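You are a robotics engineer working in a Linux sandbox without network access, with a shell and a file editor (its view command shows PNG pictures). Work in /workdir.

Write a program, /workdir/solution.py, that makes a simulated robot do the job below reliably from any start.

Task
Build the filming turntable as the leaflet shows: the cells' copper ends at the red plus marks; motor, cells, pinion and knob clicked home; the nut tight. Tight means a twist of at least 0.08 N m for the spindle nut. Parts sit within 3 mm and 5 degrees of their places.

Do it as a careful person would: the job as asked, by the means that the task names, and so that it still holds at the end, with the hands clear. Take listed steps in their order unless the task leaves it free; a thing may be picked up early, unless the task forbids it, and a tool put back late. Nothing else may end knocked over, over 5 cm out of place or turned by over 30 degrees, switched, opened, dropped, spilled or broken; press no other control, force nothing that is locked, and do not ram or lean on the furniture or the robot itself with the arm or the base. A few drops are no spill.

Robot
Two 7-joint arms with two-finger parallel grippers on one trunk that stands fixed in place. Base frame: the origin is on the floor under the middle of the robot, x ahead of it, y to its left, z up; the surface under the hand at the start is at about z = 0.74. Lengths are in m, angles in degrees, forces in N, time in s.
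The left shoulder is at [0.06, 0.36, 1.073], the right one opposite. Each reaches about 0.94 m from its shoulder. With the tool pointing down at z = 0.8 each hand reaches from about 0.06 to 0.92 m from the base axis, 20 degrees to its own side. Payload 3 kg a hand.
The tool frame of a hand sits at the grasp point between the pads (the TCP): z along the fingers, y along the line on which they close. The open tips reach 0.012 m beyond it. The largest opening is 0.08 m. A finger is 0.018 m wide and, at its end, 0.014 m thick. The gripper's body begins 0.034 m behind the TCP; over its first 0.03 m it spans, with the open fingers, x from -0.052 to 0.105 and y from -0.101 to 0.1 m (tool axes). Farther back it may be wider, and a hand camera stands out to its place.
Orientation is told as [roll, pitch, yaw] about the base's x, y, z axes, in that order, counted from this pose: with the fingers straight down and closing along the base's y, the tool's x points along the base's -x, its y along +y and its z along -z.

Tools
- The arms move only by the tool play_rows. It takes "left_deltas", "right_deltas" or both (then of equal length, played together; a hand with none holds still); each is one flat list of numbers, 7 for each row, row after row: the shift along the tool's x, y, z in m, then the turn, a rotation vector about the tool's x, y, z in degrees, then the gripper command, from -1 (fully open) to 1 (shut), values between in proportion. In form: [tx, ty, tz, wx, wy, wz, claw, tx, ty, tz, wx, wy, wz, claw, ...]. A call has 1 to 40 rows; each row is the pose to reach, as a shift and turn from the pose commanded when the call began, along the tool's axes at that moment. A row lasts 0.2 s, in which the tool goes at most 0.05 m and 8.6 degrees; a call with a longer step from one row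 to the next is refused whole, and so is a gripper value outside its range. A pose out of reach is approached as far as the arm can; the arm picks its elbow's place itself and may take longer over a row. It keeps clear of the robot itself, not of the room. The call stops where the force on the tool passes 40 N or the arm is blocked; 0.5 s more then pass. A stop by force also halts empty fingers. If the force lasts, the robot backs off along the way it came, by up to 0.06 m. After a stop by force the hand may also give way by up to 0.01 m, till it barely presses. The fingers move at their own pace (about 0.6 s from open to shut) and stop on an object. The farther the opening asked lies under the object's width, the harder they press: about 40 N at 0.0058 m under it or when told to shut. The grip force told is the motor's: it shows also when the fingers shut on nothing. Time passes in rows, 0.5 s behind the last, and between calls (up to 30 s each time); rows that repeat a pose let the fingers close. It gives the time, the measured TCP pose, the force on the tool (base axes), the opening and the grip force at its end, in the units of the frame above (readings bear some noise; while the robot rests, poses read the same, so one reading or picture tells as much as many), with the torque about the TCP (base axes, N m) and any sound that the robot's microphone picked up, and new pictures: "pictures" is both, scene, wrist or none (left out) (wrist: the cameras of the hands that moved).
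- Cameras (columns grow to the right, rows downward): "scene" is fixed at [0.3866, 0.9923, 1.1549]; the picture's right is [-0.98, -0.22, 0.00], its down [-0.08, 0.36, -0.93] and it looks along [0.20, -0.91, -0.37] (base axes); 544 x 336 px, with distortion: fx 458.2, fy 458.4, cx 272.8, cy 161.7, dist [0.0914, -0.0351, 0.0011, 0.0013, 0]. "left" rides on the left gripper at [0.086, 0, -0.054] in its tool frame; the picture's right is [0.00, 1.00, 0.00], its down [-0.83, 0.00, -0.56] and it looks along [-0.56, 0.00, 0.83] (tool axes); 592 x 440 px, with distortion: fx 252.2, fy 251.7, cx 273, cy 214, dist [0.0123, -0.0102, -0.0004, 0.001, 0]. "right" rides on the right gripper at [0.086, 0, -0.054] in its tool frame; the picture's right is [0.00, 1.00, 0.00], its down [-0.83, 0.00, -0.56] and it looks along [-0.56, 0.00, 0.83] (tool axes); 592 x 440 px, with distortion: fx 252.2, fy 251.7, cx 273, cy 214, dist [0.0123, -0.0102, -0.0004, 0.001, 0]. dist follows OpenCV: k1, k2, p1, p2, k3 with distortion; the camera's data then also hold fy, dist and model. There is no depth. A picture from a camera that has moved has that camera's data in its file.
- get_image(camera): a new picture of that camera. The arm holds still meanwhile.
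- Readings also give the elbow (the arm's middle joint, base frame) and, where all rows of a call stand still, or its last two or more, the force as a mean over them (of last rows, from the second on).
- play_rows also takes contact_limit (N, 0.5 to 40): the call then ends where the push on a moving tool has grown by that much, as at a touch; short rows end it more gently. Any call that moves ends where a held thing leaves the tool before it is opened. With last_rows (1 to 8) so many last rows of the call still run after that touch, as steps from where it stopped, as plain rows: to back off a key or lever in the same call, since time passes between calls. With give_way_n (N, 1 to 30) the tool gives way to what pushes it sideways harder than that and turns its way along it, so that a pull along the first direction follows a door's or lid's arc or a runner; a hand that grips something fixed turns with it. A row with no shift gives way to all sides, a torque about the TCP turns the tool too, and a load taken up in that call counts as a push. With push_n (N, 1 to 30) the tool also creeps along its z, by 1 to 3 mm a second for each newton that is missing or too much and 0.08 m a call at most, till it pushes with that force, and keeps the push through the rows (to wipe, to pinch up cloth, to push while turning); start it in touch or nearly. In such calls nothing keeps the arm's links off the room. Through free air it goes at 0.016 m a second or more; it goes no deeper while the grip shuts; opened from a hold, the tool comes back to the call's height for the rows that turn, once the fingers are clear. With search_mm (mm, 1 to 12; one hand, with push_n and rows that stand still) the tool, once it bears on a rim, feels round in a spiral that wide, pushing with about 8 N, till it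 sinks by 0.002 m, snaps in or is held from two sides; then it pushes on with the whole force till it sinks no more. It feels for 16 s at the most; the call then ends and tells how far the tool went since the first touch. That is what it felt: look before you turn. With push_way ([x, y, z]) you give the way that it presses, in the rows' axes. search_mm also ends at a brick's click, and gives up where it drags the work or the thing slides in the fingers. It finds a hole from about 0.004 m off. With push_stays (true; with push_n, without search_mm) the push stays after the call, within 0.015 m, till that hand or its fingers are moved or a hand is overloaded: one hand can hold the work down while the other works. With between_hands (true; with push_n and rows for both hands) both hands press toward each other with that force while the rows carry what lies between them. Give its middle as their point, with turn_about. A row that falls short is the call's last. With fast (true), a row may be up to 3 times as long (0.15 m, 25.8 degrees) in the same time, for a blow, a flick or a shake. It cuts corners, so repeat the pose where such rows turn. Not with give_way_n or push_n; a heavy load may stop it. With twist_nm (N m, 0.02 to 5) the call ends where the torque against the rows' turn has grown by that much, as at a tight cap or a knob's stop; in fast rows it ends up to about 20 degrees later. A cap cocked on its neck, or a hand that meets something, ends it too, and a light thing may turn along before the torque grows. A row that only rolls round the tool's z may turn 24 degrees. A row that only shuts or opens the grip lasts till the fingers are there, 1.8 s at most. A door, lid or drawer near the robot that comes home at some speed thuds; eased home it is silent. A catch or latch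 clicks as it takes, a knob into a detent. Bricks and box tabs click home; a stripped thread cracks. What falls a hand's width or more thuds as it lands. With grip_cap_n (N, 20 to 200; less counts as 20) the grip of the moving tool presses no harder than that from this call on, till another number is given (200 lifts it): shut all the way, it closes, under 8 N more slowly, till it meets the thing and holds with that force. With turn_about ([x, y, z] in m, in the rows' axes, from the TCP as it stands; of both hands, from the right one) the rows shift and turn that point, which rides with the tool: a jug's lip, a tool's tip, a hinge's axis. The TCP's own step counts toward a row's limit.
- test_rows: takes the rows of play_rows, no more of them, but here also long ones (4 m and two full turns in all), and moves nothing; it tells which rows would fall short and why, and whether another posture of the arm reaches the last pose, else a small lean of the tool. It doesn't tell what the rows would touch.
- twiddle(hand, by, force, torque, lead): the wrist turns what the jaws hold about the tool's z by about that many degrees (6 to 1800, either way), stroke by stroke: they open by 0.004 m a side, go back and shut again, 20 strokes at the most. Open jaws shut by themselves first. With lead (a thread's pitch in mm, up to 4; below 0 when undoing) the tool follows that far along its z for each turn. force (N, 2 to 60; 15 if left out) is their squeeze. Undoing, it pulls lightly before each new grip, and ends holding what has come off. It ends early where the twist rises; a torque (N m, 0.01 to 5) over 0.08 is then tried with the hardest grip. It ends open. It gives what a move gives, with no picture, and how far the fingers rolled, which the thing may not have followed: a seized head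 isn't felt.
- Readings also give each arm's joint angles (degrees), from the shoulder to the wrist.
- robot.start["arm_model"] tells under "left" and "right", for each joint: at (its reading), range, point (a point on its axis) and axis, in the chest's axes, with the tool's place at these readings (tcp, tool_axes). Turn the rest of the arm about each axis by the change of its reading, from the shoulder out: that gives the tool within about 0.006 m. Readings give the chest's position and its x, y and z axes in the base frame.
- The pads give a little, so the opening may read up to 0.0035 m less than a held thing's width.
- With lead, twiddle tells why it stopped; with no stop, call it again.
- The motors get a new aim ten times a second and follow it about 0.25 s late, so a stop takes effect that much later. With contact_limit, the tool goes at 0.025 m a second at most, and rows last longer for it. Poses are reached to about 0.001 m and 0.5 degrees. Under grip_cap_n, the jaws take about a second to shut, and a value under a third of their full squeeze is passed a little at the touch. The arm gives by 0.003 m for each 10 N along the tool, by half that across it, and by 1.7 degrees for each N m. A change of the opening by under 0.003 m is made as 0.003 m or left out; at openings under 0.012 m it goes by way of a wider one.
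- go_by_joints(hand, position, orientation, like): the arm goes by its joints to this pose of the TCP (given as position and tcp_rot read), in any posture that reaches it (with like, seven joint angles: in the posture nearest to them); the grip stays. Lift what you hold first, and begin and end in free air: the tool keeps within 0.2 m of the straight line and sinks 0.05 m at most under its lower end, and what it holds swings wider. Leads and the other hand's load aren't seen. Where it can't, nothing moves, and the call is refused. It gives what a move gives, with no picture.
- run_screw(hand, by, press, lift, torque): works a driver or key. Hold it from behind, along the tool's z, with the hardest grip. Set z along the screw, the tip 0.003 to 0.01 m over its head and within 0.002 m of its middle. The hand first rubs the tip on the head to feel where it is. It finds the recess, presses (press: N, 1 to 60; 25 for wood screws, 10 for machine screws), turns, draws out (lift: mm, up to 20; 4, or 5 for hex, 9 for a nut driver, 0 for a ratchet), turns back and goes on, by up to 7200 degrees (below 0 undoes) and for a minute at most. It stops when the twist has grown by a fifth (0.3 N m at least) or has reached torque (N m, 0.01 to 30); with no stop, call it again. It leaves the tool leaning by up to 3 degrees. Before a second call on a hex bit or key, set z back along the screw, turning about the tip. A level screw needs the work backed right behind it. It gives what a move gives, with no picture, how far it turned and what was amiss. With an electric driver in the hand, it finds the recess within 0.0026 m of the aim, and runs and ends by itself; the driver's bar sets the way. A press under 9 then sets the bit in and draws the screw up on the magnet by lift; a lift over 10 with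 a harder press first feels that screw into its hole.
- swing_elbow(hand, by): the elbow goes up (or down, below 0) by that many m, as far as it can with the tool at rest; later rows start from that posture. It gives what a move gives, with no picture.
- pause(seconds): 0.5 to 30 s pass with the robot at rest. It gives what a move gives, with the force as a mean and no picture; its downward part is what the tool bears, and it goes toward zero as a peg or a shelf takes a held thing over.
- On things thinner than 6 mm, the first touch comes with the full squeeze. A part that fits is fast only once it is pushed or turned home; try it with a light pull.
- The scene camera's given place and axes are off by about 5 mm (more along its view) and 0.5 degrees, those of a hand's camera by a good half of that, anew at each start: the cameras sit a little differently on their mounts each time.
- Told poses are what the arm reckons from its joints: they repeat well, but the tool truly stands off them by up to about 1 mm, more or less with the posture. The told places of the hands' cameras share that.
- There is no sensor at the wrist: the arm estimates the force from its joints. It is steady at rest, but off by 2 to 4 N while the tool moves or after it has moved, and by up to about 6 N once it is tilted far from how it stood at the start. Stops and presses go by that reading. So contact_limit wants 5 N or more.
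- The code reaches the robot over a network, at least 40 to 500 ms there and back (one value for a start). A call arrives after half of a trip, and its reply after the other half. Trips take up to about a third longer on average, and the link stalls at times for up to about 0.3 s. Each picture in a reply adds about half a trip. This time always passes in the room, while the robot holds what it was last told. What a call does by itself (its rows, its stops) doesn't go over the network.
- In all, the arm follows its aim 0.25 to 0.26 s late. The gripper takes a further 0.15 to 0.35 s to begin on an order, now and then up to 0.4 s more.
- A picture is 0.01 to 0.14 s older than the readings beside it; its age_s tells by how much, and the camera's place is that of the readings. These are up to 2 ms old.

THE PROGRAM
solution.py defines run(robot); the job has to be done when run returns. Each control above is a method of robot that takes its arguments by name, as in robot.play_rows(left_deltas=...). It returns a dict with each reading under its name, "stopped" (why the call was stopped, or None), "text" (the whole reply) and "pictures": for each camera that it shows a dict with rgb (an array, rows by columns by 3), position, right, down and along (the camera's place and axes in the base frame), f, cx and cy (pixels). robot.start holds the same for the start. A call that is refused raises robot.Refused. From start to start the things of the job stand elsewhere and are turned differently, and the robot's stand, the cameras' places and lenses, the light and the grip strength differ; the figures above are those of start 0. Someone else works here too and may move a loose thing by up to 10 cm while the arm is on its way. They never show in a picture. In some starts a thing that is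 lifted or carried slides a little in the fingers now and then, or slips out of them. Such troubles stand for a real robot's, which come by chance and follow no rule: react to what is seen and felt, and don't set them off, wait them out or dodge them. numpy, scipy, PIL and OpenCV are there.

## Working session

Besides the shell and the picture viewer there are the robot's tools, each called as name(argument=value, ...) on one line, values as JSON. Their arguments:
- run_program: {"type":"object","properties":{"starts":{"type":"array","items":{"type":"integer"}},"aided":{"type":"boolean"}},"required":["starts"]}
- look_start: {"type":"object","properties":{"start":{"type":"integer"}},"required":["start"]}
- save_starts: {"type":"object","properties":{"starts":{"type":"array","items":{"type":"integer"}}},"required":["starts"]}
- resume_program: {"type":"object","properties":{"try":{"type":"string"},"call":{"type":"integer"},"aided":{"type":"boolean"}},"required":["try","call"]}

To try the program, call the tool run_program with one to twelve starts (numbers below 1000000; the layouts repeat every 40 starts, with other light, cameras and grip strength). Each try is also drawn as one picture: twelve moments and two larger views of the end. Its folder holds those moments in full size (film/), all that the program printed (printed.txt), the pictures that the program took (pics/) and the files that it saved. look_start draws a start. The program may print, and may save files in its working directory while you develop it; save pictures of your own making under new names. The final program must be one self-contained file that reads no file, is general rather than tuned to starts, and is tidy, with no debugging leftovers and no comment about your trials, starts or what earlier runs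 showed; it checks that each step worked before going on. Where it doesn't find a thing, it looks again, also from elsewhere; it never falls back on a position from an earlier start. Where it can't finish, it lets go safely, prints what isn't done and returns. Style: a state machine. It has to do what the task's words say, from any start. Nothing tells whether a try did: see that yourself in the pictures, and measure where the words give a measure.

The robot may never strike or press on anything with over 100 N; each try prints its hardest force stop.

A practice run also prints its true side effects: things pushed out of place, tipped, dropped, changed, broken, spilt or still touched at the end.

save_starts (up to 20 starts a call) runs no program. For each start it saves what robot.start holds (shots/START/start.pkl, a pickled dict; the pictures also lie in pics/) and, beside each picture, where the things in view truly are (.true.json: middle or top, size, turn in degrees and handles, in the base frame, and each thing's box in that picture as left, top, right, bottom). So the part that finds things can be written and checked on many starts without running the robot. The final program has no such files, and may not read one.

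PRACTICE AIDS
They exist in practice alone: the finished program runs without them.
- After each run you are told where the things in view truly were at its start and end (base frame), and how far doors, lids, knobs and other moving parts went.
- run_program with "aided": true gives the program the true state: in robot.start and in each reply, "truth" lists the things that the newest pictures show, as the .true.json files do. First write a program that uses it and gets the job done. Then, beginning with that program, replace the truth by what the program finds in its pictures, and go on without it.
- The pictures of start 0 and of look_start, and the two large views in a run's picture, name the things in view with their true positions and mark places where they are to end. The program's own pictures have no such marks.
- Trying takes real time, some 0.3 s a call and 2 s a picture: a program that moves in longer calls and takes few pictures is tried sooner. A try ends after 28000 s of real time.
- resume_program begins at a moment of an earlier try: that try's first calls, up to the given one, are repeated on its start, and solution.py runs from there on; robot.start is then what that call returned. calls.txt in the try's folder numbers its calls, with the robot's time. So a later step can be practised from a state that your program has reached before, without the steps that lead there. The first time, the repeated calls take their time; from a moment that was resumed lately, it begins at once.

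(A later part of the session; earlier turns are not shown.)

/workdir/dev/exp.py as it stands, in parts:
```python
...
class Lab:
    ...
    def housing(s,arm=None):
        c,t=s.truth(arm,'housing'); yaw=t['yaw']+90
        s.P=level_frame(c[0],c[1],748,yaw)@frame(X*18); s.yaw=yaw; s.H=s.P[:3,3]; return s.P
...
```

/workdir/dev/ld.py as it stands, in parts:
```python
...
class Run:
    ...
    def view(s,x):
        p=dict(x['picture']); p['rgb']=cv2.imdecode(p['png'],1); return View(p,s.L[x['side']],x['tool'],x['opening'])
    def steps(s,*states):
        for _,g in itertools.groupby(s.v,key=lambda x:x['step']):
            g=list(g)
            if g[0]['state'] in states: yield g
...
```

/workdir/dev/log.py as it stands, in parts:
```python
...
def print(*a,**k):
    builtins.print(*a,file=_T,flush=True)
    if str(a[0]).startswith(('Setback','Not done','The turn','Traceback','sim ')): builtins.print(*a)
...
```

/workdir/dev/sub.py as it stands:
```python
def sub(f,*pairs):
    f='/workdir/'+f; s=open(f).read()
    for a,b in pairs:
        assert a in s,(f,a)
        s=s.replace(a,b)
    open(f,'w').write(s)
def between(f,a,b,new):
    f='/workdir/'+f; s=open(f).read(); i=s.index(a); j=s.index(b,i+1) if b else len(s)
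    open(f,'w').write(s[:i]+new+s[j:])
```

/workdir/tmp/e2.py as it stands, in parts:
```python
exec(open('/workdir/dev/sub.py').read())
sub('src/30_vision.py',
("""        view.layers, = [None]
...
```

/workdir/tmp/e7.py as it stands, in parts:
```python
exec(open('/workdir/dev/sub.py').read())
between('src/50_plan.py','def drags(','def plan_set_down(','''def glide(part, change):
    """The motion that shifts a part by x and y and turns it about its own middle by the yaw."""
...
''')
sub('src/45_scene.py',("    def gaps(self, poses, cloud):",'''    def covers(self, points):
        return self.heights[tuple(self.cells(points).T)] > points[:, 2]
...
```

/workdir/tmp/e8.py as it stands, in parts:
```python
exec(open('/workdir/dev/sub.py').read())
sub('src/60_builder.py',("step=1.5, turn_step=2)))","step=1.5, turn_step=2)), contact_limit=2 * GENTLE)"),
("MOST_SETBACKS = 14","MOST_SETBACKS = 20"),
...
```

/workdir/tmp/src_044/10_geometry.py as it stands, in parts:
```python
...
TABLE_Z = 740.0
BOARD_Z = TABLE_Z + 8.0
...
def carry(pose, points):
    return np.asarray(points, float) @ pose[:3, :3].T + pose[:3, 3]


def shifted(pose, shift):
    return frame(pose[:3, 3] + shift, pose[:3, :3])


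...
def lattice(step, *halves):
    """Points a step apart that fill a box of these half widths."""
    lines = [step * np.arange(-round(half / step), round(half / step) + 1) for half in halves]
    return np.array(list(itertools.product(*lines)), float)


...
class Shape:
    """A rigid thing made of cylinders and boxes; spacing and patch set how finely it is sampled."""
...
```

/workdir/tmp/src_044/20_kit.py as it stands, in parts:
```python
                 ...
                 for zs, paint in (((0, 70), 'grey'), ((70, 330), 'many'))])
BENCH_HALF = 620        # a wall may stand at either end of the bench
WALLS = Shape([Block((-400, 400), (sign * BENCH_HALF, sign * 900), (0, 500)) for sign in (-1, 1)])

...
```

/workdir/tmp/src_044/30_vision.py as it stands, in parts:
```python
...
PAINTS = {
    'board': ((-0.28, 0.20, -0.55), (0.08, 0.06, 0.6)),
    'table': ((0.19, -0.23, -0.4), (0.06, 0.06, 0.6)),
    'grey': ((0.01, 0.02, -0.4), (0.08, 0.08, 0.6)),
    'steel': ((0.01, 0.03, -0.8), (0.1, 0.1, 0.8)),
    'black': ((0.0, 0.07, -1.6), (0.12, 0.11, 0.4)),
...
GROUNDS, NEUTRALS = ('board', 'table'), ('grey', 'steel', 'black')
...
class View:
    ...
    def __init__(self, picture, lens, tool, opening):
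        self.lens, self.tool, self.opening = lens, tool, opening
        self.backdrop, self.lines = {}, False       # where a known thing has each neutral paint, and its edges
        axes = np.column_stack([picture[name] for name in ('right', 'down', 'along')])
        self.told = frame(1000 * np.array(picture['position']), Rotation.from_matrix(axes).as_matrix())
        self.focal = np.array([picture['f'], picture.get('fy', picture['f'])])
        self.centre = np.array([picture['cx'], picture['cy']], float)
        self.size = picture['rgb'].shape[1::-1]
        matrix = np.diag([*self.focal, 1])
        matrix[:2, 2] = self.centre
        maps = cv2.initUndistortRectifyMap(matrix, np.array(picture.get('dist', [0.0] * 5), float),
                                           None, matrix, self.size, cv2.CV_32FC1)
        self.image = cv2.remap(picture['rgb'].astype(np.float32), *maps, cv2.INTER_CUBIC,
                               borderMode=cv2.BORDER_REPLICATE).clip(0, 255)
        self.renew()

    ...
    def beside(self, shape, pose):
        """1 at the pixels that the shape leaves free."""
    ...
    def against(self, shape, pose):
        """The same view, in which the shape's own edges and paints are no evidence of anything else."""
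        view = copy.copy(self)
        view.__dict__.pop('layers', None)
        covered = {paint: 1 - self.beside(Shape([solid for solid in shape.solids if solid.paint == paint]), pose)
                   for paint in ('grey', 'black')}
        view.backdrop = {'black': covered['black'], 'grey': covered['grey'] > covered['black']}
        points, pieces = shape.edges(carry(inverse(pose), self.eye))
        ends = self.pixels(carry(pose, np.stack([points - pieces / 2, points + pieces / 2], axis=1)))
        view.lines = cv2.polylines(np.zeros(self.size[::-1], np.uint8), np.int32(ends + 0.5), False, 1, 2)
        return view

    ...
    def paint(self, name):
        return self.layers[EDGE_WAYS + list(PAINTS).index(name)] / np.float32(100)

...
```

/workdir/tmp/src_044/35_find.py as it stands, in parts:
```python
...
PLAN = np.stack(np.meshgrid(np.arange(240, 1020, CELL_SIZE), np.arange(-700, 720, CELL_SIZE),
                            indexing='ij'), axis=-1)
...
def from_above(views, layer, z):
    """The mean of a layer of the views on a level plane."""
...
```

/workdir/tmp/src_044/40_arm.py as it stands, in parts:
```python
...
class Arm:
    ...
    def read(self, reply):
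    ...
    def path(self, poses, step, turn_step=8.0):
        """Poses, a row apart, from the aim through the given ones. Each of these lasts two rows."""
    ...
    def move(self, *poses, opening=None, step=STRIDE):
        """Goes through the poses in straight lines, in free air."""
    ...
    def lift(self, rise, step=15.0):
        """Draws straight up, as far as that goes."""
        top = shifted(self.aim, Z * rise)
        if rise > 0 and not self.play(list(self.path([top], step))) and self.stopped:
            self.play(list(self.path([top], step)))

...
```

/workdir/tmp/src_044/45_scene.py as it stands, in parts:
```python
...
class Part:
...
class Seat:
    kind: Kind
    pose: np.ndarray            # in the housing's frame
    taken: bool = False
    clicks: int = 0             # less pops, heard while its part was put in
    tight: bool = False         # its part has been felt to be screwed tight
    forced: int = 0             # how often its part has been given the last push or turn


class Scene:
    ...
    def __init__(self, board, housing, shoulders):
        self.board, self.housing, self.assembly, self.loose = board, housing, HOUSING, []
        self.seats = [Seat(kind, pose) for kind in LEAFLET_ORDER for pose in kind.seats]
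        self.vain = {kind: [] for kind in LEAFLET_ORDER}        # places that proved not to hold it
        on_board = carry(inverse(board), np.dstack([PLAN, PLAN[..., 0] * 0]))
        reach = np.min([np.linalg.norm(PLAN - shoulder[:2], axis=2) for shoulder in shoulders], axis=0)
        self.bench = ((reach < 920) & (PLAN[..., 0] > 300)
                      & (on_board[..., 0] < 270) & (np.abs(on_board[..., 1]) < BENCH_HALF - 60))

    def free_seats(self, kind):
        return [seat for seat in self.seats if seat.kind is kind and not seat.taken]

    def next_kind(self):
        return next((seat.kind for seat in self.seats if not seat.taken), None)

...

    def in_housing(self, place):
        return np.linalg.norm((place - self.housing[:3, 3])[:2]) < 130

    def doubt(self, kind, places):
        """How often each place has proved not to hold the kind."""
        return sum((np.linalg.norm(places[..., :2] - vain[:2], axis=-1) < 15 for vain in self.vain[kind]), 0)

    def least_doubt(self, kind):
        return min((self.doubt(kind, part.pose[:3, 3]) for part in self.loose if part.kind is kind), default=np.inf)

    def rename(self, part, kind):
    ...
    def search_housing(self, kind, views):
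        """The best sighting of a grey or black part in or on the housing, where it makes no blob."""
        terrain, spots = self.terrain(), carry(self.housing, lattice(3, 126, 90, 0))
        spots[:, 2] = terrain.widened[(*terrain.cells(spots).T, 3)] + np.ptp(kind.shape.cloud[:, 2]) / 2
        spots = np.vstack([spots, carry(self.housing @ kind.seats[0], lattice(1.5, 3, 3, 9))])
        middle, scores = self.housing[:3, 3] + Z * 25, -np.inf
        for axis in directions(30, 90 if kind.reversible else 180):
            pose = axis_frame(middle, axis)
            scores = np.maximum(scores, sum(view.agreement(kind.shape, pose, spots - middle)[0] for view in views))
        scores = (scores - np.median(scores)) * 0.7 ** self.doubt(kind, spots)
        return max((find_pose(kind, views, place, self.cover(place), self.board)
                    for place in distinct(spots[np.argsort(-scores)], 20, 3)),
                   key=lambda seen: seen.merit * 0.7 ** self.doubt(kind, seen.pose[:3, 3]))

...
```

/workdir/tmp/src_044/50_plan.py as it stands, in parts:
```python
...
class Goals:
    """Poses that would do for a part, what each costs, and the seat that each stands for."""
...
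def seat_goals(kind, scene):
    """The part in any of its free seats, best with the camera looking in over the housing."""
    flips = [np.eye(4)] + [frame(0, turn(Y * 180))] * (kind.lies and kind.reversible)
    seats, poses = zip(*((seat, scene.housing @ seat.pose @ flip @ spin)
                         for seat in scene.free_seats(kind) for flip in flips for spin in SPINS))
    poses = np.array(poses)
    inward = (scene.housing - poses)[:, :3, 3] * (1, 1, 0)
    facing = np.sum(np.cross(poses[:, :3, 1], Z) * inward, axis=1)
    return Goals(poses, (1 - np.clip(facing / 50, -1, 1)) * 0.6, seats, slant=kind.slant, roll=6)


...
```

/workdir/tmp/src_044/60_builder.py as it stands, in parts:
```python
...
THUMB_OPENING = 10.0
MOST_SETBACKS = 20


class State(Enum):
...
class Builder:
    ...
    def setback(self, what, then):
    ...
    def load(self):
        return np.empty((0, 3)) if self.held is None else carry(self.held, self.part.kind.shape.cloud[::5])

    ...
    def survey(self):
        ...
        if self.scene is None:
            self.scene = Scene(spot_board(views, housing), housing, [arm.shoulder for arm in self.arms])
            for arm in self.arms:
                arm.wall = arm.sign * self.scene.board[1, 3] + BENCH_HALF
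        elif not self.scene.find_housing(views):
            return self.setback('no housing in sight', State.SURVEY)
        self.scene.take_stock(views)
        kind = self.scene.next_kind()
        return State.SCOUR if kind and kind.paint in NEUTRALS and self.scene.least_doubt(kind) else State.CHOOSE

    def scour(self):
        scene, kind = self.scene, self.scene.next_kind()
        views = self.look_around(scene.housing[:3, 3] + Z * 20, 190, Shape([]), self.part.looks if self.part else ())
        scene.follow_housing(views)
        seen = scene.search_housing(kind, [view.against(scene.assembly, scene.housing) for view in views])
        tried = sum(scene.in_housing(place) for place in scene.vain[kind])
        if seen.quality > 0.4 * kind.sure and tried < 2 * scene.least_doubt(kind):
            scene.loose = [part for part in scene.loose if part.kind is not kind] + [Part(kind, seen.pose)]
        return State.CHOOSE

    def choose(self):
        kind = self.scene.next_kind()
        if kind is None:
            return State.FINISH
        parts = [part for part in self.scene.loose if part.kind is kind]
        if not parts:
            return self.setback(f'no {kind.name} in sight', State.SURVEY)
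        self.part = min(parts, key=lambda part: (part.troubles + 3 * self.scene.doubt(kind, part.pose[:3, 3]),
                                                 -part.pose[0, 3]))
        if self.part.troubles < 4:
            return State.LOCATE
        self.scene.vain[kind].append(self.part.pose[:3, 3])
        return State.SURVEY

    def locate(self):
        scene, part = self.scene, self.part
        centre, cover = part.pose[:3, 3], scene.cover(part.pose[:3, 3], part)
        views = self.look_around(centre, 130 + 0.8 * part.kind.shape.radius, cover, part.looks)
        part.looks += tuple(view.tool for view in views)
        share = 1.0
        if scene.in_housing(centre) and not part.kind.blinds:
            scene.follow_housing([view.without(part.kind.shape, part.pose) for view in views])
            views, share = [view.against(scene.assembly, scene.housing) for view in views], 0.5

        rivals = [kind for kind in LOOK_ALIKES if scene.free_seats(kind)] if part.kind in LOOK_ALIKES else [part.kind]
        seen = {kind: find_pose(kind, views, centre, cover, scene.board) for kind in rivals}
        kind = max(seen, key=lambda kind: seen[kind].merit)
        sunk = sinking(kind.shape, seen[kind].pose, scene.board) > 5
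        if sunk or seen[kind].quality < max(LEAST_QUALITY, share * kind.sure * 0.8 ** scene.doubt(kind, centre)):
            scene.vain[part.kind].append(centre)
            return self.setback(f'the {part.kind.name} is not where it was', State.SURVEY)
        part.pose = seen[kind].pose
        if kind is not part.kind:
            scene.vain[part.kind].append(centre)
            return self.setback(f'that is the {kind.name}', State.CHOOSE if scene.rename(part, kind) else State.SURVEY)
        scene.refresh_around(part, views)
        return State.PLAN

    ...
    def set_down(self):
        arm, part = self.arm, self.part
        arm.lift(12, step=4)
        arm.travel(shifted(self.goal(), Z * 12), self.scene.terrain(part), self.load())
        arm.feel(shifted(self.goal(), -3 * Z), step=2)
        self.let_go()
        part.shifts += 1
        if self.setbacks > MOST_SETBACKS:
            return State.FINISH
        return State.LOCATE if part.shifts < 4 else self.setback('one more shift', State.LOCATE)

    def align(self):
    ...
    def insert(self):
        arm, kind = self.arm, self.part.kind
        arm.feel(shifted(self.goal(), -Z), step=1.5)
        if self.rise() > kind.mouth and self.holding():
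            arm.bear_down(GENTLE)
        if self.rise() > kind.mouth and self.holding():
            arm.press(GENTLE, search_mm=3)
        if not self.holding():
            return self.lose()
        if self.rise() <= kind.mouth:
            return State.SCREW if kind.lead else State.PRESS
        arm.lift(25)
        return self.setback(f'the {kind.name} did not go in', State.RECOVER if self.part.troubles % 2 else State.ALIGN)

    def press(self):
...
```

```bash
cd /workdir && cat > tmp/nutb.py <<'E'
exec(open('/workdir/dev/ld.py').read())
R=Run('runs/044_start279')
G=list(R.steps('SURVEY'))
g=G[1]; views=[R.view(x) for x in g]; print(len(views),R.board[:3,3])
rgb=np.dstack([from_above(views,lambda v:v.image[...,c],TABLE_Z+8) for c in range(3)])
st=from_above(views,lambda v:v.paint('steel').clip(0),BOARD_Z+8)
im=np.vstack([rgb,np.dstack([st*255]*3)]).clip(0,255).astype(np.uint8)
cv2.imwrite('tmp/o.png',cv2.resize(im,None,fx=1.4,fy=1.4)[...,::-1])
E
python3 tmp/nutb.py; python3 - <<'E'
import pickle,glob,numpy as np
for d in sorted(glob.glob('/workdir/runs/04[234]*_start*/log.pkl')):
    C=pickle.load(open(d,'rb'))['calls']; m=(1e9,)
    for c in C:
        sg=1 if c[0]=='left' else -1; T=c[4]; w=T[:3,3]-207*T[:3,2]
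        m=min(m,(round(min(np.linalg.norm(p[:2]-(400,-360*sg)) for p in (w,T[:3,3]))),c[11],c[0],tuple(w.round())))
    print(d[14:-8],m[:3],*m[3])
E
```

```text
8 [754.62 -54.23 748.  ]
042_start200 (227, 'PICK', 'left') 463.0 -142.0 1012.0
042_start201 (248, 'ALIGN', 'left') 543.0 -157.0 985.0
042_start204 (323, 'PLAN', 'left') 584.0 -94.0 1137.0
042_start205 (229, 'PICK', 'left') 345.0 -138.0 1004.0
042_start207 (212, 'ALIGN', 'right') 396.0 148.0 966.0
042_start209 (299, 'PICK', 'right') 536.0 93.0 1016.0
042_start212 (119, 'PICK', 'left') 263.0 -263.0 931.0
042_start213 (122, 'PICK', 'left') 382.0 -239.0 1012.0
042_start214 (95, 'SET_DOWN', 'left') 404.0 -265.0 971.0
042_start228 (290, 'ALIGN', 'left') 527.0 -99.0 975.0
042_start231 (241, 'PICK', 'left') 511.0 -146.0 1019.0
042_start234 (220, 'PICK', 'left') 509.0 -169.0 1019.0
043_start242 (205, 'LOCATE', 'left') 461.0 -164.0 1026.0
043_start243 (120, 'PICK', 'left') 398.0 -240.0 1013.0
043_start246 (184, 'PLAN', 'left') 431.0 -178.0 1137.0
043_start248 (181, 'LOCATE', 'left') 503.0 -209.0 1035.0
043_start250 (293, 'LOCATE', 'left') 538.0 -102.0 1036.0
043_start251 (309, 'PICK', 'right') 517.0 73.0 1014.0
043_start252 (120, 'PICK', 'left') 278.0 -253.0 954.0
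043_start255 (185, 'PICK', 'left') 348.0 -182.0 1010.0
043_start256 (216, 'PICK', 'left') 482.0 -160.0 1013.0
043_start257 (326, 'LOCATE', 'left') 582.0 -88.0 1024.0
043_start271 (240, 'PICK', 'left') 508.0 -146.0 1019.0
043_start274 (274, 'PICK', 'left') 536.0 -121.0 1021.0
044_start258 (168, 'LOCATE', 'left') 489.0 -218.0 1026.0
044_start259 (124, 'LOCATE', 'right') 457.0 250.0 1022.0
044_start260 (263, 'PICK', 'left') 545.0 -141.0 1013.0
044_start261 (174, 'PICK', 'right') 390.0 186.0 1012.0
044_start262 (327, 'LOCATE', 'left') 580.0 -88.0 1024.0
044_start263 (216, 'PICK', 'left') 527.0 -185.0 1013.0
044_start264 (284, 'LOCATE', 'left') 580.0 -140.0 1137.0
044_start277 (129, 'PICK', 'left') 438.0 -236.0 1012.0
044_start279 (103, 'LOCATE', 'left') 318.0 -297.0 1017.0
044_start292 (120, 'PICK', 'left') 267.0 -261.0 936.0
044_start311 (241, 'PICK', 'left') 510.0 -146.0 1018.0
044_start314 (146, 'PICK', 'left') 434.0 -218.0 946.0
```

View /workdir/tmp/o.png

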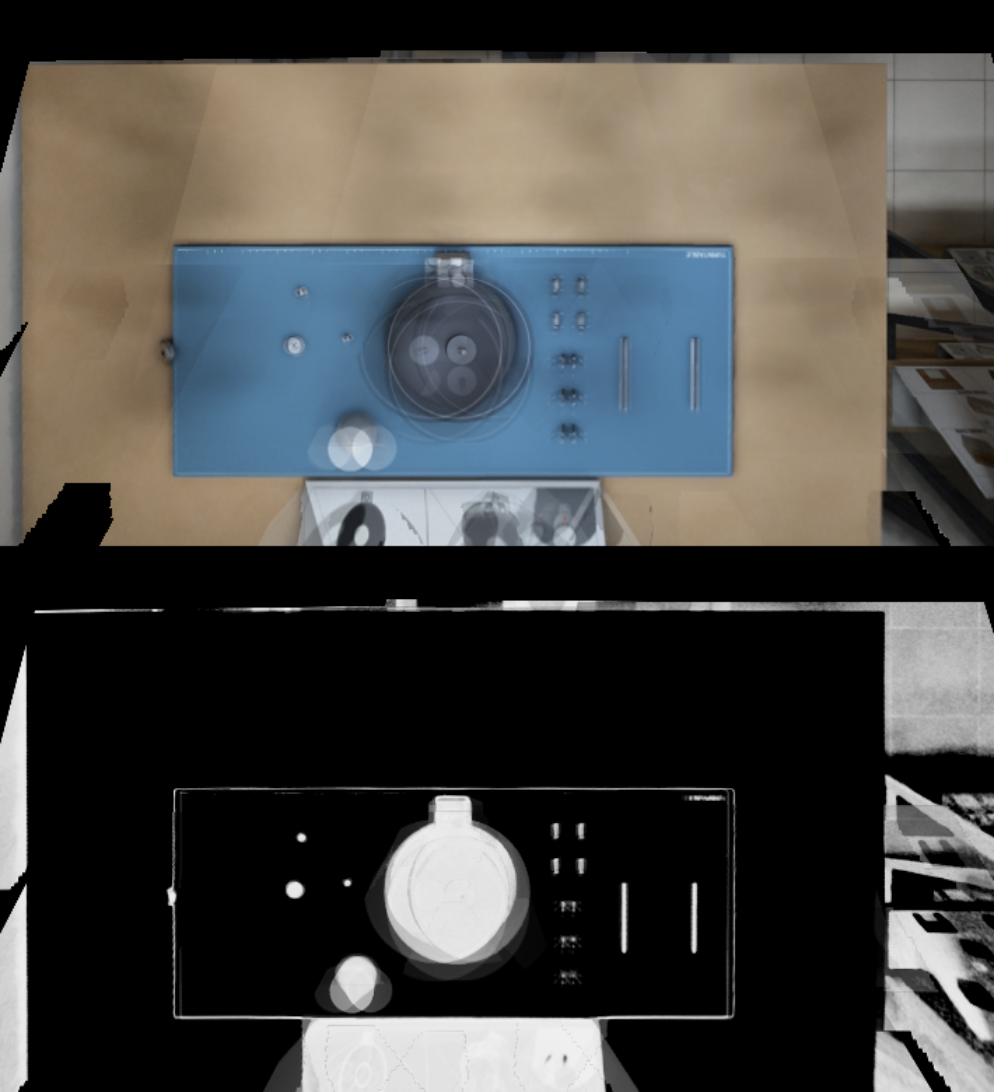

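```bash
cd /workdir && python3 - <<'E'
import pickle,numpy as np
from scipy.spatial.transform import Rotation as R
from scipy.optimize import least_squares
S=pickle.load(open('shots/0/start.pkl','rb')); m=S['arm_model']['right']
def fk(q):
    P=np.array(m['point']+[m['tcp']],float); A=np.array(m['axis'],float); T=np.array(m['tool_axes'],float)
    for i in range(7):
        r=R.from_rotvec(A[i]*np.radians(q[i]-m['at'][i])); P[i+1:]=P[i]+r.apply(P[i+1:]-P[i]); A[i+1:]=r.apply(A[i+1:]) if i<6 else A[i+1:]; T=r.apply(T)
    return P,T
for x,z in((400,1100),(400,1300),(420,1300)):
    f=lambda v: np.r_[(fk([0,v[0],0,v[1],0,v[2],0])[0][-1]+(0,0,1.073))[[0,2]]-(x/1000,z/1000),fk([0,v[0],0,v[1],0,v[2],0])[1][2][0]]
    v=least_squares(f,[-39,150,68]).x; print(x,z,v.round(),(fk([0,v[0],0,v[1],0,v[2],0])[0]+(0,0,1.073)).round(2)[[3,5]])
E
python3 - <<'E'
import sys; sys.path.insert(0,'/workdir/dev')
from sub import *
sub('src/45_scene.py',("""        self.bench = ((reach < 920) & (PLAN[..., 0] > 300)
                      & (on_board[..., 0] < 270) & (np.abs(on_board[..., 1]) < BENCH_HALF - 60))
""","""        self.bench = ((reach < 920) & (PLAN[..., 0] > 300) & (on_board[..., 0] > BENCH_FRONT + 35)
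                      & (on_board[..., 0] < 270) & (np.abs(on_board[..., 1]) < BENCH_HALF - 60))
"""),
("""    def least_doubt(self, kind):
        return min((self.doubt(kind, part.pose[:3, 3]) for part in self.loose if part.kind is kind), default=np.inf)
""","""    def parts(self, kind):
        \"\"\"The loose parts of a kind, the least doubtful first.\"\"\"
        return sorted((part for part in self.loose if part.kind is kind),
                      key=lambda part: self.doubt(kind, part.pose[:3, 3]))

    def worst_doubt(self, kind):
        \"\"\"The doubt about the last of the parts that the kind's free seats need; infinite if that is missing.\"\"\"
        last = self.parts(kind)[len(self.free_seats(kind)) - 1:]
        return self.doubt(kind, last[0].pose[:3, 3]) if last else np.inf
"""),
("""The best sighting of a grey or black part in or on the housing, where it makes no blob.""","""The best sighting of a part in or on the housing, where it may make no blob."""),
("""        spots = np.vstack([spots, carry(self.housing @ kind.seats[0], lattice(1.5, 3, 3, 9))])
""","""        spots = np.vstack([spots] + [shifted(self.housing @ seat.pose, lattice(1.5, 3, 3, 9))
                                     for seat in self.free_seats(kind)])
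""".replace("shifted(self.housing @ seat.pose, lattice(1.5, 3, 3, 9))","(self.housing @ seat.pose)[:3, 3] + lattice(1.5, 3, 3, 9)")),
("""    forced: int = 0             # how often its part has been given the last push or turn
""","""    forced: int = 0             # how often its part has been given the last push or turn
    balks: int = 0              # how often a part did not go in
"""))
sub('src/20_kit.py',("BENCH_HALF = 620        # a wall may stand at either end of the bench\n","BENCH_FRONT, BENCH_HALF = -425, 620         # from the board's middle; a wall may stand at either end\n"))
sub('src/30_vision.py',("""        covered = {paint: 1 - self.beside(Shape([solid for solid in shape.solids if solid.paint == paint]), pose)
                   for paint in ('grey', 'black')}
        view.backdrop = {'black': covered['black'], 'grey': covered['grey'] > covered['black']}
""","""        view.backdrop = {paint: 1 - self.beside(Shape([solid for solid in shape.solids if solid.paint == paint]), pose)
                         for paint in {solid.paint for solid in shape.solids} & set(PAINTS)}
        view.backdrop['grey'] = view.backdrop['grey'] > view.backdrop.get('black', 0)
"""),("# where a known thing has each neutral paint, and its edges","# where a known thing has each paint, and its edges"))
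sub('src/50_plan.py',("""    return Goals(poses, (1 - np.clip(facing / 50, -1, 1)) * 0.6, seats, slant=kind.slant, roll=6)
""","""    balks = np.array([seat.balks for seat in seats])
    return Goals(poses, (1 - np.clip(facing / 50, -1, 1)) * 0.6 + balks - balks.min(), seats, slant=kind.slant, roll=6)
"""))
sub('src/60_builder.py',("if kind and kind.paint in NEUTRALS and self.scene.least_doubt(kind) else","if kind and self.scene.worst_doubt(kind) else"),
("""tried < 2 * scene.least_doubt(kind):
            scene.loose = [part for part in scene.loose if part.kind is not kind] + [Part(kind, seen.pose)]
""","""tried < 2 * scene.worst_doubt(kind):
            spare = scene.parts(kind)[len(scene.free_seats(kind)) - 1:]
            scene.loose = [part for part in scene.loose if part not in spare] + [Part(kind, seen.pose)]
"""),
("""        arm.lift(25)
        return self.setback(f'the {kind.name} did not go in'""","""        arm.lift(25)
        self.move.seat.balks += 1
        return self.setback(f'the {kind.name} did not go in'"""),
("""        return State.LOCATE if part.shifts < 4 else self.setback('one more shift', State.LOCATE)
""","""        then = State.LOCATE if part.troubles < MOST_TROUBLES else State.CHOOSE
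        return then if part.shifts < 4 else self.setback(f'the {part.kind.name} needs shift after shift', then)
"""),
("MOST_SETBACKS = 20\n","MOST_TROUBLES, MOST_SETBACKS = 4, 20        # with a part before the bench is looked over anew, and in a step\n"))
between('src/60_builder.py','    def choose(self):','    def locate(self):','''    def choose(self):
        """A part that lies in the housing comes before its like, as it may be in their way."""
        scene, kind = self.scene, self.scene.next_kind()
        if kind is None:
            return State.FINISH
        if not scene.parts(kind):
            return self.setback(f'no {kind.name} in sight', State.SURVEY)

        def rank(part):
            place = part.pose[:3, 3]
            return part.troubles + 3 * scene.doubt(kind, place) - 4 * scene.in_housing(place, 90), -place[0]

        self.part = min(scene.parts(kind), key=rank)
        if self.part.troubles < MOST_TROUBLES:
            return State.LOCATE
        scene.vain[kind].append(self.part.pose[:3, 3])
        return State.SURVEY

''')
sub('src/45_scene.py',("""    def in_housing(self, place):
        return np.linalg.norm((place - self.housing[:3, 3])[:2]) < 130
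""","""    def in_housing(self, place, radius=130):
        return np.linalg.norm((place - self.housing[:3, 3])[:2]) < radius
"""))
E
grep -n least_doubt src/*.py; awk 'length>120' src/*.py; cat tmp/scour2.py; cat tmp/drops.py
```

```text
400 1100 [-39. 151.  69.] [[-0.08 -0.36  1.37]
 [ 0.31 -0.36  1.31]]
400 1300 [-36. 119.  97.] [[-0.06 -0.36  1.38]
 [ 0.31 -0.36  1.51]]
420 1300 [-33. 116.  96.] [[-0.04 -0.36  1.38]
 [ 0.33 -0.36  1.51]]
exec(open('/workdir/dev/ld.py').read())
C=[c for c in pickle.load(open('tmp/cases.pkl','rb')) if c[3] in('motor','knob','nut','plinth') and (c[2]=='SCOUR' or c[4]<25)]
R=None; n={}
for d,step,state,name,off in C:
    if R is None or R.name!=d[5:]: R=Run(d)
    g=[x for x in R.v if x['step']==step]; x=g[-1]; sc=R.scene(x); kind=KIND[name]
    c,t=true(x,name,0)
    if np.linalg.norm((c-sc.housing[:3,3])[:2])>105 and c[2]<770: continue
    n[d,state]=n.get((d,state),0)+1
    if n[d,state]>(5 if state=='SCOUR' else 1): continue
    V=[R.view(x) for x in g]; t0=time.time()
    if not kind.name=='plinth': sc.follow_housing(V)
    W=[v.against(sc.assembly,sc.housing) for v in V]
    s=''
    r=sc.search_housing(kind,W) if state=='SCOUR' else find_pose(kind,W,x['part'][:3,3],sc.cover(x['part'][:3,3]))
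    s+=' | err %4.1f tilt %3.0f q %.2f merit %.0f  %.0fs'%(np.linalg.norm(r.pose[:3,3]-c),angle_between(r.pose[:3,2],Z),r.quality,r.merit,time.time()-t0)
    if state=='LOCATE' or n[d,state]==1:
        for k in LOOK_ALIKES:
            if k is not kind and sc.free_seats(k):
                r=find_pose(k,W,c,sc.cover(c)); s+=' | %s q %.2f merit %.0f'%(k.name,r.quality,r.merit)
    if state=='SCOUR' and n[d,state]<3:
        for k in LOOK_ALIKES:
            if k is not kind and sc.free_seats(k):
                sc.vain[k]=[c+d_ for d_ in lattice(15,15,15,0)]*5
                r=sc.search_housing(k,W); s+=' | false %s q %.2f at %s'%(k.name,r.quality,carry(inverse(sc.housing),r.pose[:3,3]).round())
    print(d[5:],step,state,name,'tilt',t['tilt'],s,flush=True)

_move=Arm.move; DROP={}
def _dropping(self,*poses,opening=None,step=STRIDE):
    b=NOW['b']
    if 'rng' not in DROP:
        DROP['rng']=rng=np.random.default_rng(int(abs(b.robot.start['left_position'][0]*1e5+b.robot.start['pictures']['left']['f']*100)))
        DROP['kinds']=set(rng.choice([k.name for k in LEAFLET_ORDER],4,replace=False))
    if NOW['state']=='ALIGN' and step==STRIDE and b.held is not None and b.part.kind.name in DROP['kinds']:
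        DROP['kinds'].remove(b.part.kind.name)
        rows=list(self.path(poses,step)); k=max(1,int(len(rows)*DROP['rng'].uniform(0.25,1.0)))
        self.play(rows[:k]); self.set_opening(self.opening+9); self.set_opening(0)
        print('Setback: FORCED DROP',b.part.kind.name,carry(inverse(b.scene.housing),self.tool[:3,3]))
        raise Mishap('held thing left the tool')
    return _move(self,*poses,opening=opening,step=step)
Arm.move=_dropping
```

```bash
cd /workdir && wc -l src/*.py && grep -n "PARKED" src/*.py
```

```text
   309 src/10_geometry.py
   144 src/20_kit.py
   218 src/30_vision.py
   256 src/35_find.py
   228 src/40_arm.py
   215 src/45_scene.py
   294 src/50_plan.py
   468 src/60_builder.py
  2132 total
src/40_arm.py:13:PARKED = (400, 360, 1100), (0, -39, 0, 150, 0, 68, 0)       # the tool's place, and the joint angles
src/40_arm.py:220:            self.take_posture(*PARKED)
```

```bash
cd /workdir && cat src/45_scene.py
```

```text
# ---------------------------------------------------------------------------------------------
# What is known of the bench
# ---------------------------------------------------------------------------------------------

@dataclass(eq=False)
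class Part:
    kind: Kind
    pose: np.ndarray
    troubles: int = 0
    fumbles: int = 0            # failed picks since it was last drawn aside
    shifts: int = 0             # how often it has been set down elsewhere
    looks: tuple = ()           # the tool's poses from which it has been looked at


@dataclass(eq=False)
class Seat:
    kind: Kind
    pose: np.ndarray            # in the housing's frame
    taken: bool = False
    clicks: int = 0             # less pops, heard while its part was put in
    tight: bool = False         # its part has been felt to be screwed tight
    forced: int = 0             # how often its part has been given the last push or turn
    balks: int = 0              # how often a part did not go in


class Scene:
    """The board, the housing with what has been built into it, and the loose parts."""

    def __init__(self, board, housing, shoulders):
        self.board, self.housing, self.assembly, self.loose = board, housing, HOUSING, []
        self.seats = [Seat(kind, pose) for kind in LEAFLET_ORDER for pose in kind.seats]
        self.vain = {kind: [] for kind in LEAFLET_ORDER}        # places that proved not to hold it
        on_board = carry(inverse(board), np.dstack([PLAN, PLAN[..., 0] * 0]))
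        reach = np.min([np.linalg.norm(PLAN - shoulder[:2], axis=2) for shoulder in shoulders], axis=0)
        self.bench = ((reach < 920) & (PLAN[..., 0] > 300) & (on_board[..., 0] > BENCH_FRONT + 35)
                      & (on_board[..., 0] < 270) & (np.abs(on_board[..., 1]) < BENCH_HALF - 60))

    def free_seats(self, kind):
        return [seat for seat in self.seats if seat.kind is kind and not seat.taken]

    def next_kind(self):
        return next((seat.kind for seat in self.seats if not seat.taken), None)

    def build(self, part, seat):
        self.loose.remove(part)
        seat.taken = True
        self.assembly = Shape(self.assembly.solids + seat.kind.shape.at(seat.pose), HOUSING.spacing, HOUSING.patch)

    def in_housing(self, place, radius=130):
        return np.linalg.norm((place - self.housing[:3, 3])[:2]) < radius

    def doubt(self, kind, places):
        """How often each place has proved not to hold the kind."""
        return sum((np.linalg.norm(places[..., :2] - vain[:2], axis=-1) < 15 for vain in self.vain[kind]), 0)

    def parts(self, kind):
        """The loose parts of a kind, the least doubtful first."""
        return sorted((part for part in self.loose if part.kind is kind),
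                      key=lambda part: self.doubt(kind, part.pose[:3, 3]))

    def worst_doubt(self, kind):
        """The doubt about the last of the parts that the kind's free seats need; infinite if that is missing."""
        last = self.parts(kind)[len(self.free_seats(kind)) - 1:]
        return self.doubt(kind, last[0].pose[:3, 3]) if last else np.inf

    def rename(self, part, kind):
        """The part has proved to be of this kind. True if the one that was taken for that may be the other."""
        others = [other for other in self.loose if other.kind is kind]
        for other in others:
            other.kind = part.kind
        part.kind = kind
        return any(not self.doubt(other.kind, other.pose[:3, 3]) for other in others)

    def refresh_around(self, part, views):
        for other in self.loose:
            if other is not part and np.linalg.norm((other.pose - part.pose)[:3, 3]) < 70:
                seen = spot_part(other.kind, views, other.pose[:3, 3])
                if seen.quality > 0.2 and np.linalg.norm((seen.pose - part.pose)[:3, 3]) > 12:
                    other.pose = seen.pose

    def follow_housing(self, views):
        """Takes over the housing's pose from close views. False if they don't show it near where it was."""
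        known = level_frame(*self.housing[:2, 3], BOARD_Z, heading(self.housing[:3, 0]))
        for step in (1, 3):
            turns = [known @ level_frame(0, 0, 0, 1.2 * step * k) for k in range(-2, 3)]
            rough = match(self.assembly, views, turns, lattice(step, 5 * step, 5 * step, 0))[0].pose
            change = fit(self.assembly, views, lambda v, _: nudged(rough, v), (2, 2, 0.7, 0.2, 0.2, 1))
            if rate(self.assembly, views, nudged(rough, change)).quality > 0.22:
                self.housing = nudged(rough, change)
                return True
        return False

    def find_housing(self, views):
        """The same from far views, wherever it has gone."""
        if not self.follow_housing(best_views(views, self.housing[:3, 3], 3, 80)):
            housing = spot_housing(views)
            if housing is None:
                return False
            self.housing = housing
        return True

    def fixtures(self):
        return SLAB.at(self.board) + HOLDERS.at(self.board)

    def solids(self, without=None):
        parts = [part for part in self.loose if part is not without]
        return (self.fixtures() + self.assembly.at(self.housing)
                + [solid for part in parts for solid in part.kind.shape.at(part.pose)])

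    def cover(self, centre, without=None):
        """What might hide a thing at this place."""
        return Shape([solid for solid in self.solids(without)
                      if np.linalg.norm(solid.pose[:3, 3] - centre) < np.linalg.norm(solid.half) + 60])

    def terrain(self, without=None):
        return Terrain(self.solids(without) + LEAFLET.at(self.board) + WALLS.at(self.board))

    def blobs(self, kind, views, count):
        """The places where the kind's paint stands out most, apart from things that are known."""
        family = NEUTRALS if kind.paint in NEUTRALS else (kind.paint,)
        fixed = self.fixtures() + self.assembly.at(self.housing) + LEAFLET.at(self.board)
        known = Shape([solid for solid in fixed if solid.paint in (*family, 'many')]
                      + [solid for part in self.loose for solid in part.kind.shape.at(part.pose)])
        plan = from_above(views, lambda view: view.paint(kind.paint).clip(0) * view.beside(known, np.eye(4)),
                          BOARD_Z + 8)
        radius = kind.shape.solids[0].radius
        plan = disc_mean(plan, radius) - disc_mean(plan, 2 * radius + 6)
        plan *= self.bench * 0.5 ** self.doubt(kind, PLAN)
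        least = max(0.06, 0.3 * plan.max())
        return [np.array([x, y, BOARD_Z + 6]) for x, y in peaks(plan, count, kind.shape.radius + radius, least)]

    def sight(self, kind, views, place):
        """The sighting of a part at a blob. In the housing it may lie higher up along the line of sight."""
        views = best_views(views, place, 2)
        rises = (0, 20, 40) if self.in_housing(place) else (0,)
        sight = views[0].eye - place
        return max((spot_part(kind, views, place + sight * rise / sight[2]) for rise in rises),
                   key=lambda sighting: sighting.evidence)

    def search_housing(self, kind, views):
        """The best sighting of a part in or on the housing, where it may make no blob."""
        terrain, spots = self.terrain(), carry(self.housing, lattice(3, 126, 90, 0))
        spots[:, 2] = terrain.widened[(*terrain.cells(spots).T, 3)] + np.ptp(kind.shape.cloud[:, 2]) / 2
        spots = np.vstack([spots] + [(self.housing @ seat.pose)[:3, 3] + lattice(1.5, 3, 3, 9)
                                     for seat in self.free_seats(kind)])
        middle, scores = self.housing[:3, 3] + Z * 25, -np.inf
        for axis in directions(30, 90 if kind.reversible else 180):
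            pose = axis_frame(middle, axis)
            scores = np.maximum(scores, sum(view.agreement(kind.shape, pose, spots - middle)[0] for view in views))
        scores = (scores - np.median(scores)) * 0.7 ** self.doubt(kind, spots)
        return max((find_pose(kind, views, place, self.cover(place), self.board)
                    for place in distinct(spots[np.argsort(-scores)], 20, 3)),
                   key=lambda seen: seen.merit * 0.7 ** self.doubt(kind, seen.pose[:3, 3]))

    def take_stock(self, views):
        """Finds the loose parts anew: one kind after another, and the look-alikes together."""
        self.loose = []
        plain = sorted(set(LEAFLET_ORDER) - set(LOOK_ALIKES), key=lambda kind: -kind.shape.radius)
        for group in [[kind] for kind in plain] + [LOOK_ALIKES]:
            wanted = [kind for kind in group for _ in self.free_seats(kind)]
            kind = self.next_kind() if self.next_kind() in group else group[0]
            places = self.blobs(kind, views, len(wanted)) if wanted else []
            seen = [{kind: self.sight(kind, views, place) for kind in set(wanted)} for place in places]
            kinds = max(itertools.permutations(wanted, len(seen)),
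                        key=lambda kinds: sum(sightings[kind].quality - 0.1 * self.doubt(kind, place)
                                              for sightings, kind, place in zip(seen, kinds, places)))
            self.loose += [Part(kind, sightings[kind].pose) for sightings, kind in zip(seen, kinds)]


class Terrain:
    """The height of all things as seen from above, widened by each of the margins."""

    CORNER, SIZE = PLAN[0, 0].astype(int), (PLAN[-1, -1] - PLAN[0, 0]).astype(int)
    MARGINS = (1, 2, 4, 8, 14)
    CROWDING = np.array([np.inf, 7.0, 2.0, 1.0, 0.3, 0.0])

    def __init__(self, solids):
        heights = np.full(self.SIZE, TABLE_Z, np.float32)
        for solid in solids:
            middle, reach = solid.pose[:2, 3], (np.abs(solid.pose[:3, :3]) @ solid.half)[:2] + 1
            (x0, y0), (x1, y1) = self.cells(middle - reach), self.cells(middle + reach)
            ground = np.mgrid[x0:x1, y0:y1].reshape(2, -1).T + self.CORNER - middle
            eye, inward = np.array([*middle, 1e6]), inverse(solid.pose)
            rays = np.column_stack([ground / 1e6, np.full(len(ground), -1.0)]) @ inward[:3, :3].T
            tops = 1e6 - solid.hit(carry(inward, eye), rays).reshape(x1 - x0, y1 - y0)
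            heights[x0:x1, y0:y1] = np.maximum(heights[x0:x1, y0:y1], tops)
        self.heights, widened = heights, []
        for more in np.diff(self.MARGINS, prepend=0):
            heights = cv2.dilate(heights, cv2.getStructuringElement(cv2.MORPH_ELLIPSE, (2 * more + 1,) * 2))
            widened.append(heights)
        self.widened = np.dstack(widened)

    def cells(self, points):
        return np.clip(points[..., :2] - self.CORNER + 0.5, 0, self.SIZE - 1).astype(int)

    def covers(self, points):
        return self.heights[tuple(self.cells(points).T)] > points[:, 2]

    def gaps(self, poses, cloud):
        """For each pose and margin, how far the cloud stays above everything."""
        points = cloud @ poses[:, :3, :3].transpose(0, 2, 1) + poses[:, None, :3, 3]
        cells = self.cells(points)
        return (points[..., 2:] - self.widened[cells[..., 0], cells[..., 1]]).min(axis=1)

    def crowding(self, poses, cloud):
        """A cost for each pose: infinite where the cloud would touch, 0 where it has ample room."""
        return self.CROWDING[np.sum(self.gaps(poses, cloud) > 0.7, axis=1)]

    def free_spots(self, radius):
        """Places on the board that have nothing within the radius."""
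        flat = np.uint8(np.abs(self.heights - BOARD_Z) < 0.5)
        room = cv2.distanceTransform(flat, cv2.DIST_L2, 5)[::20, ::20]
        return np.argwhere(room > radius) * 20 + self.CORNER
```

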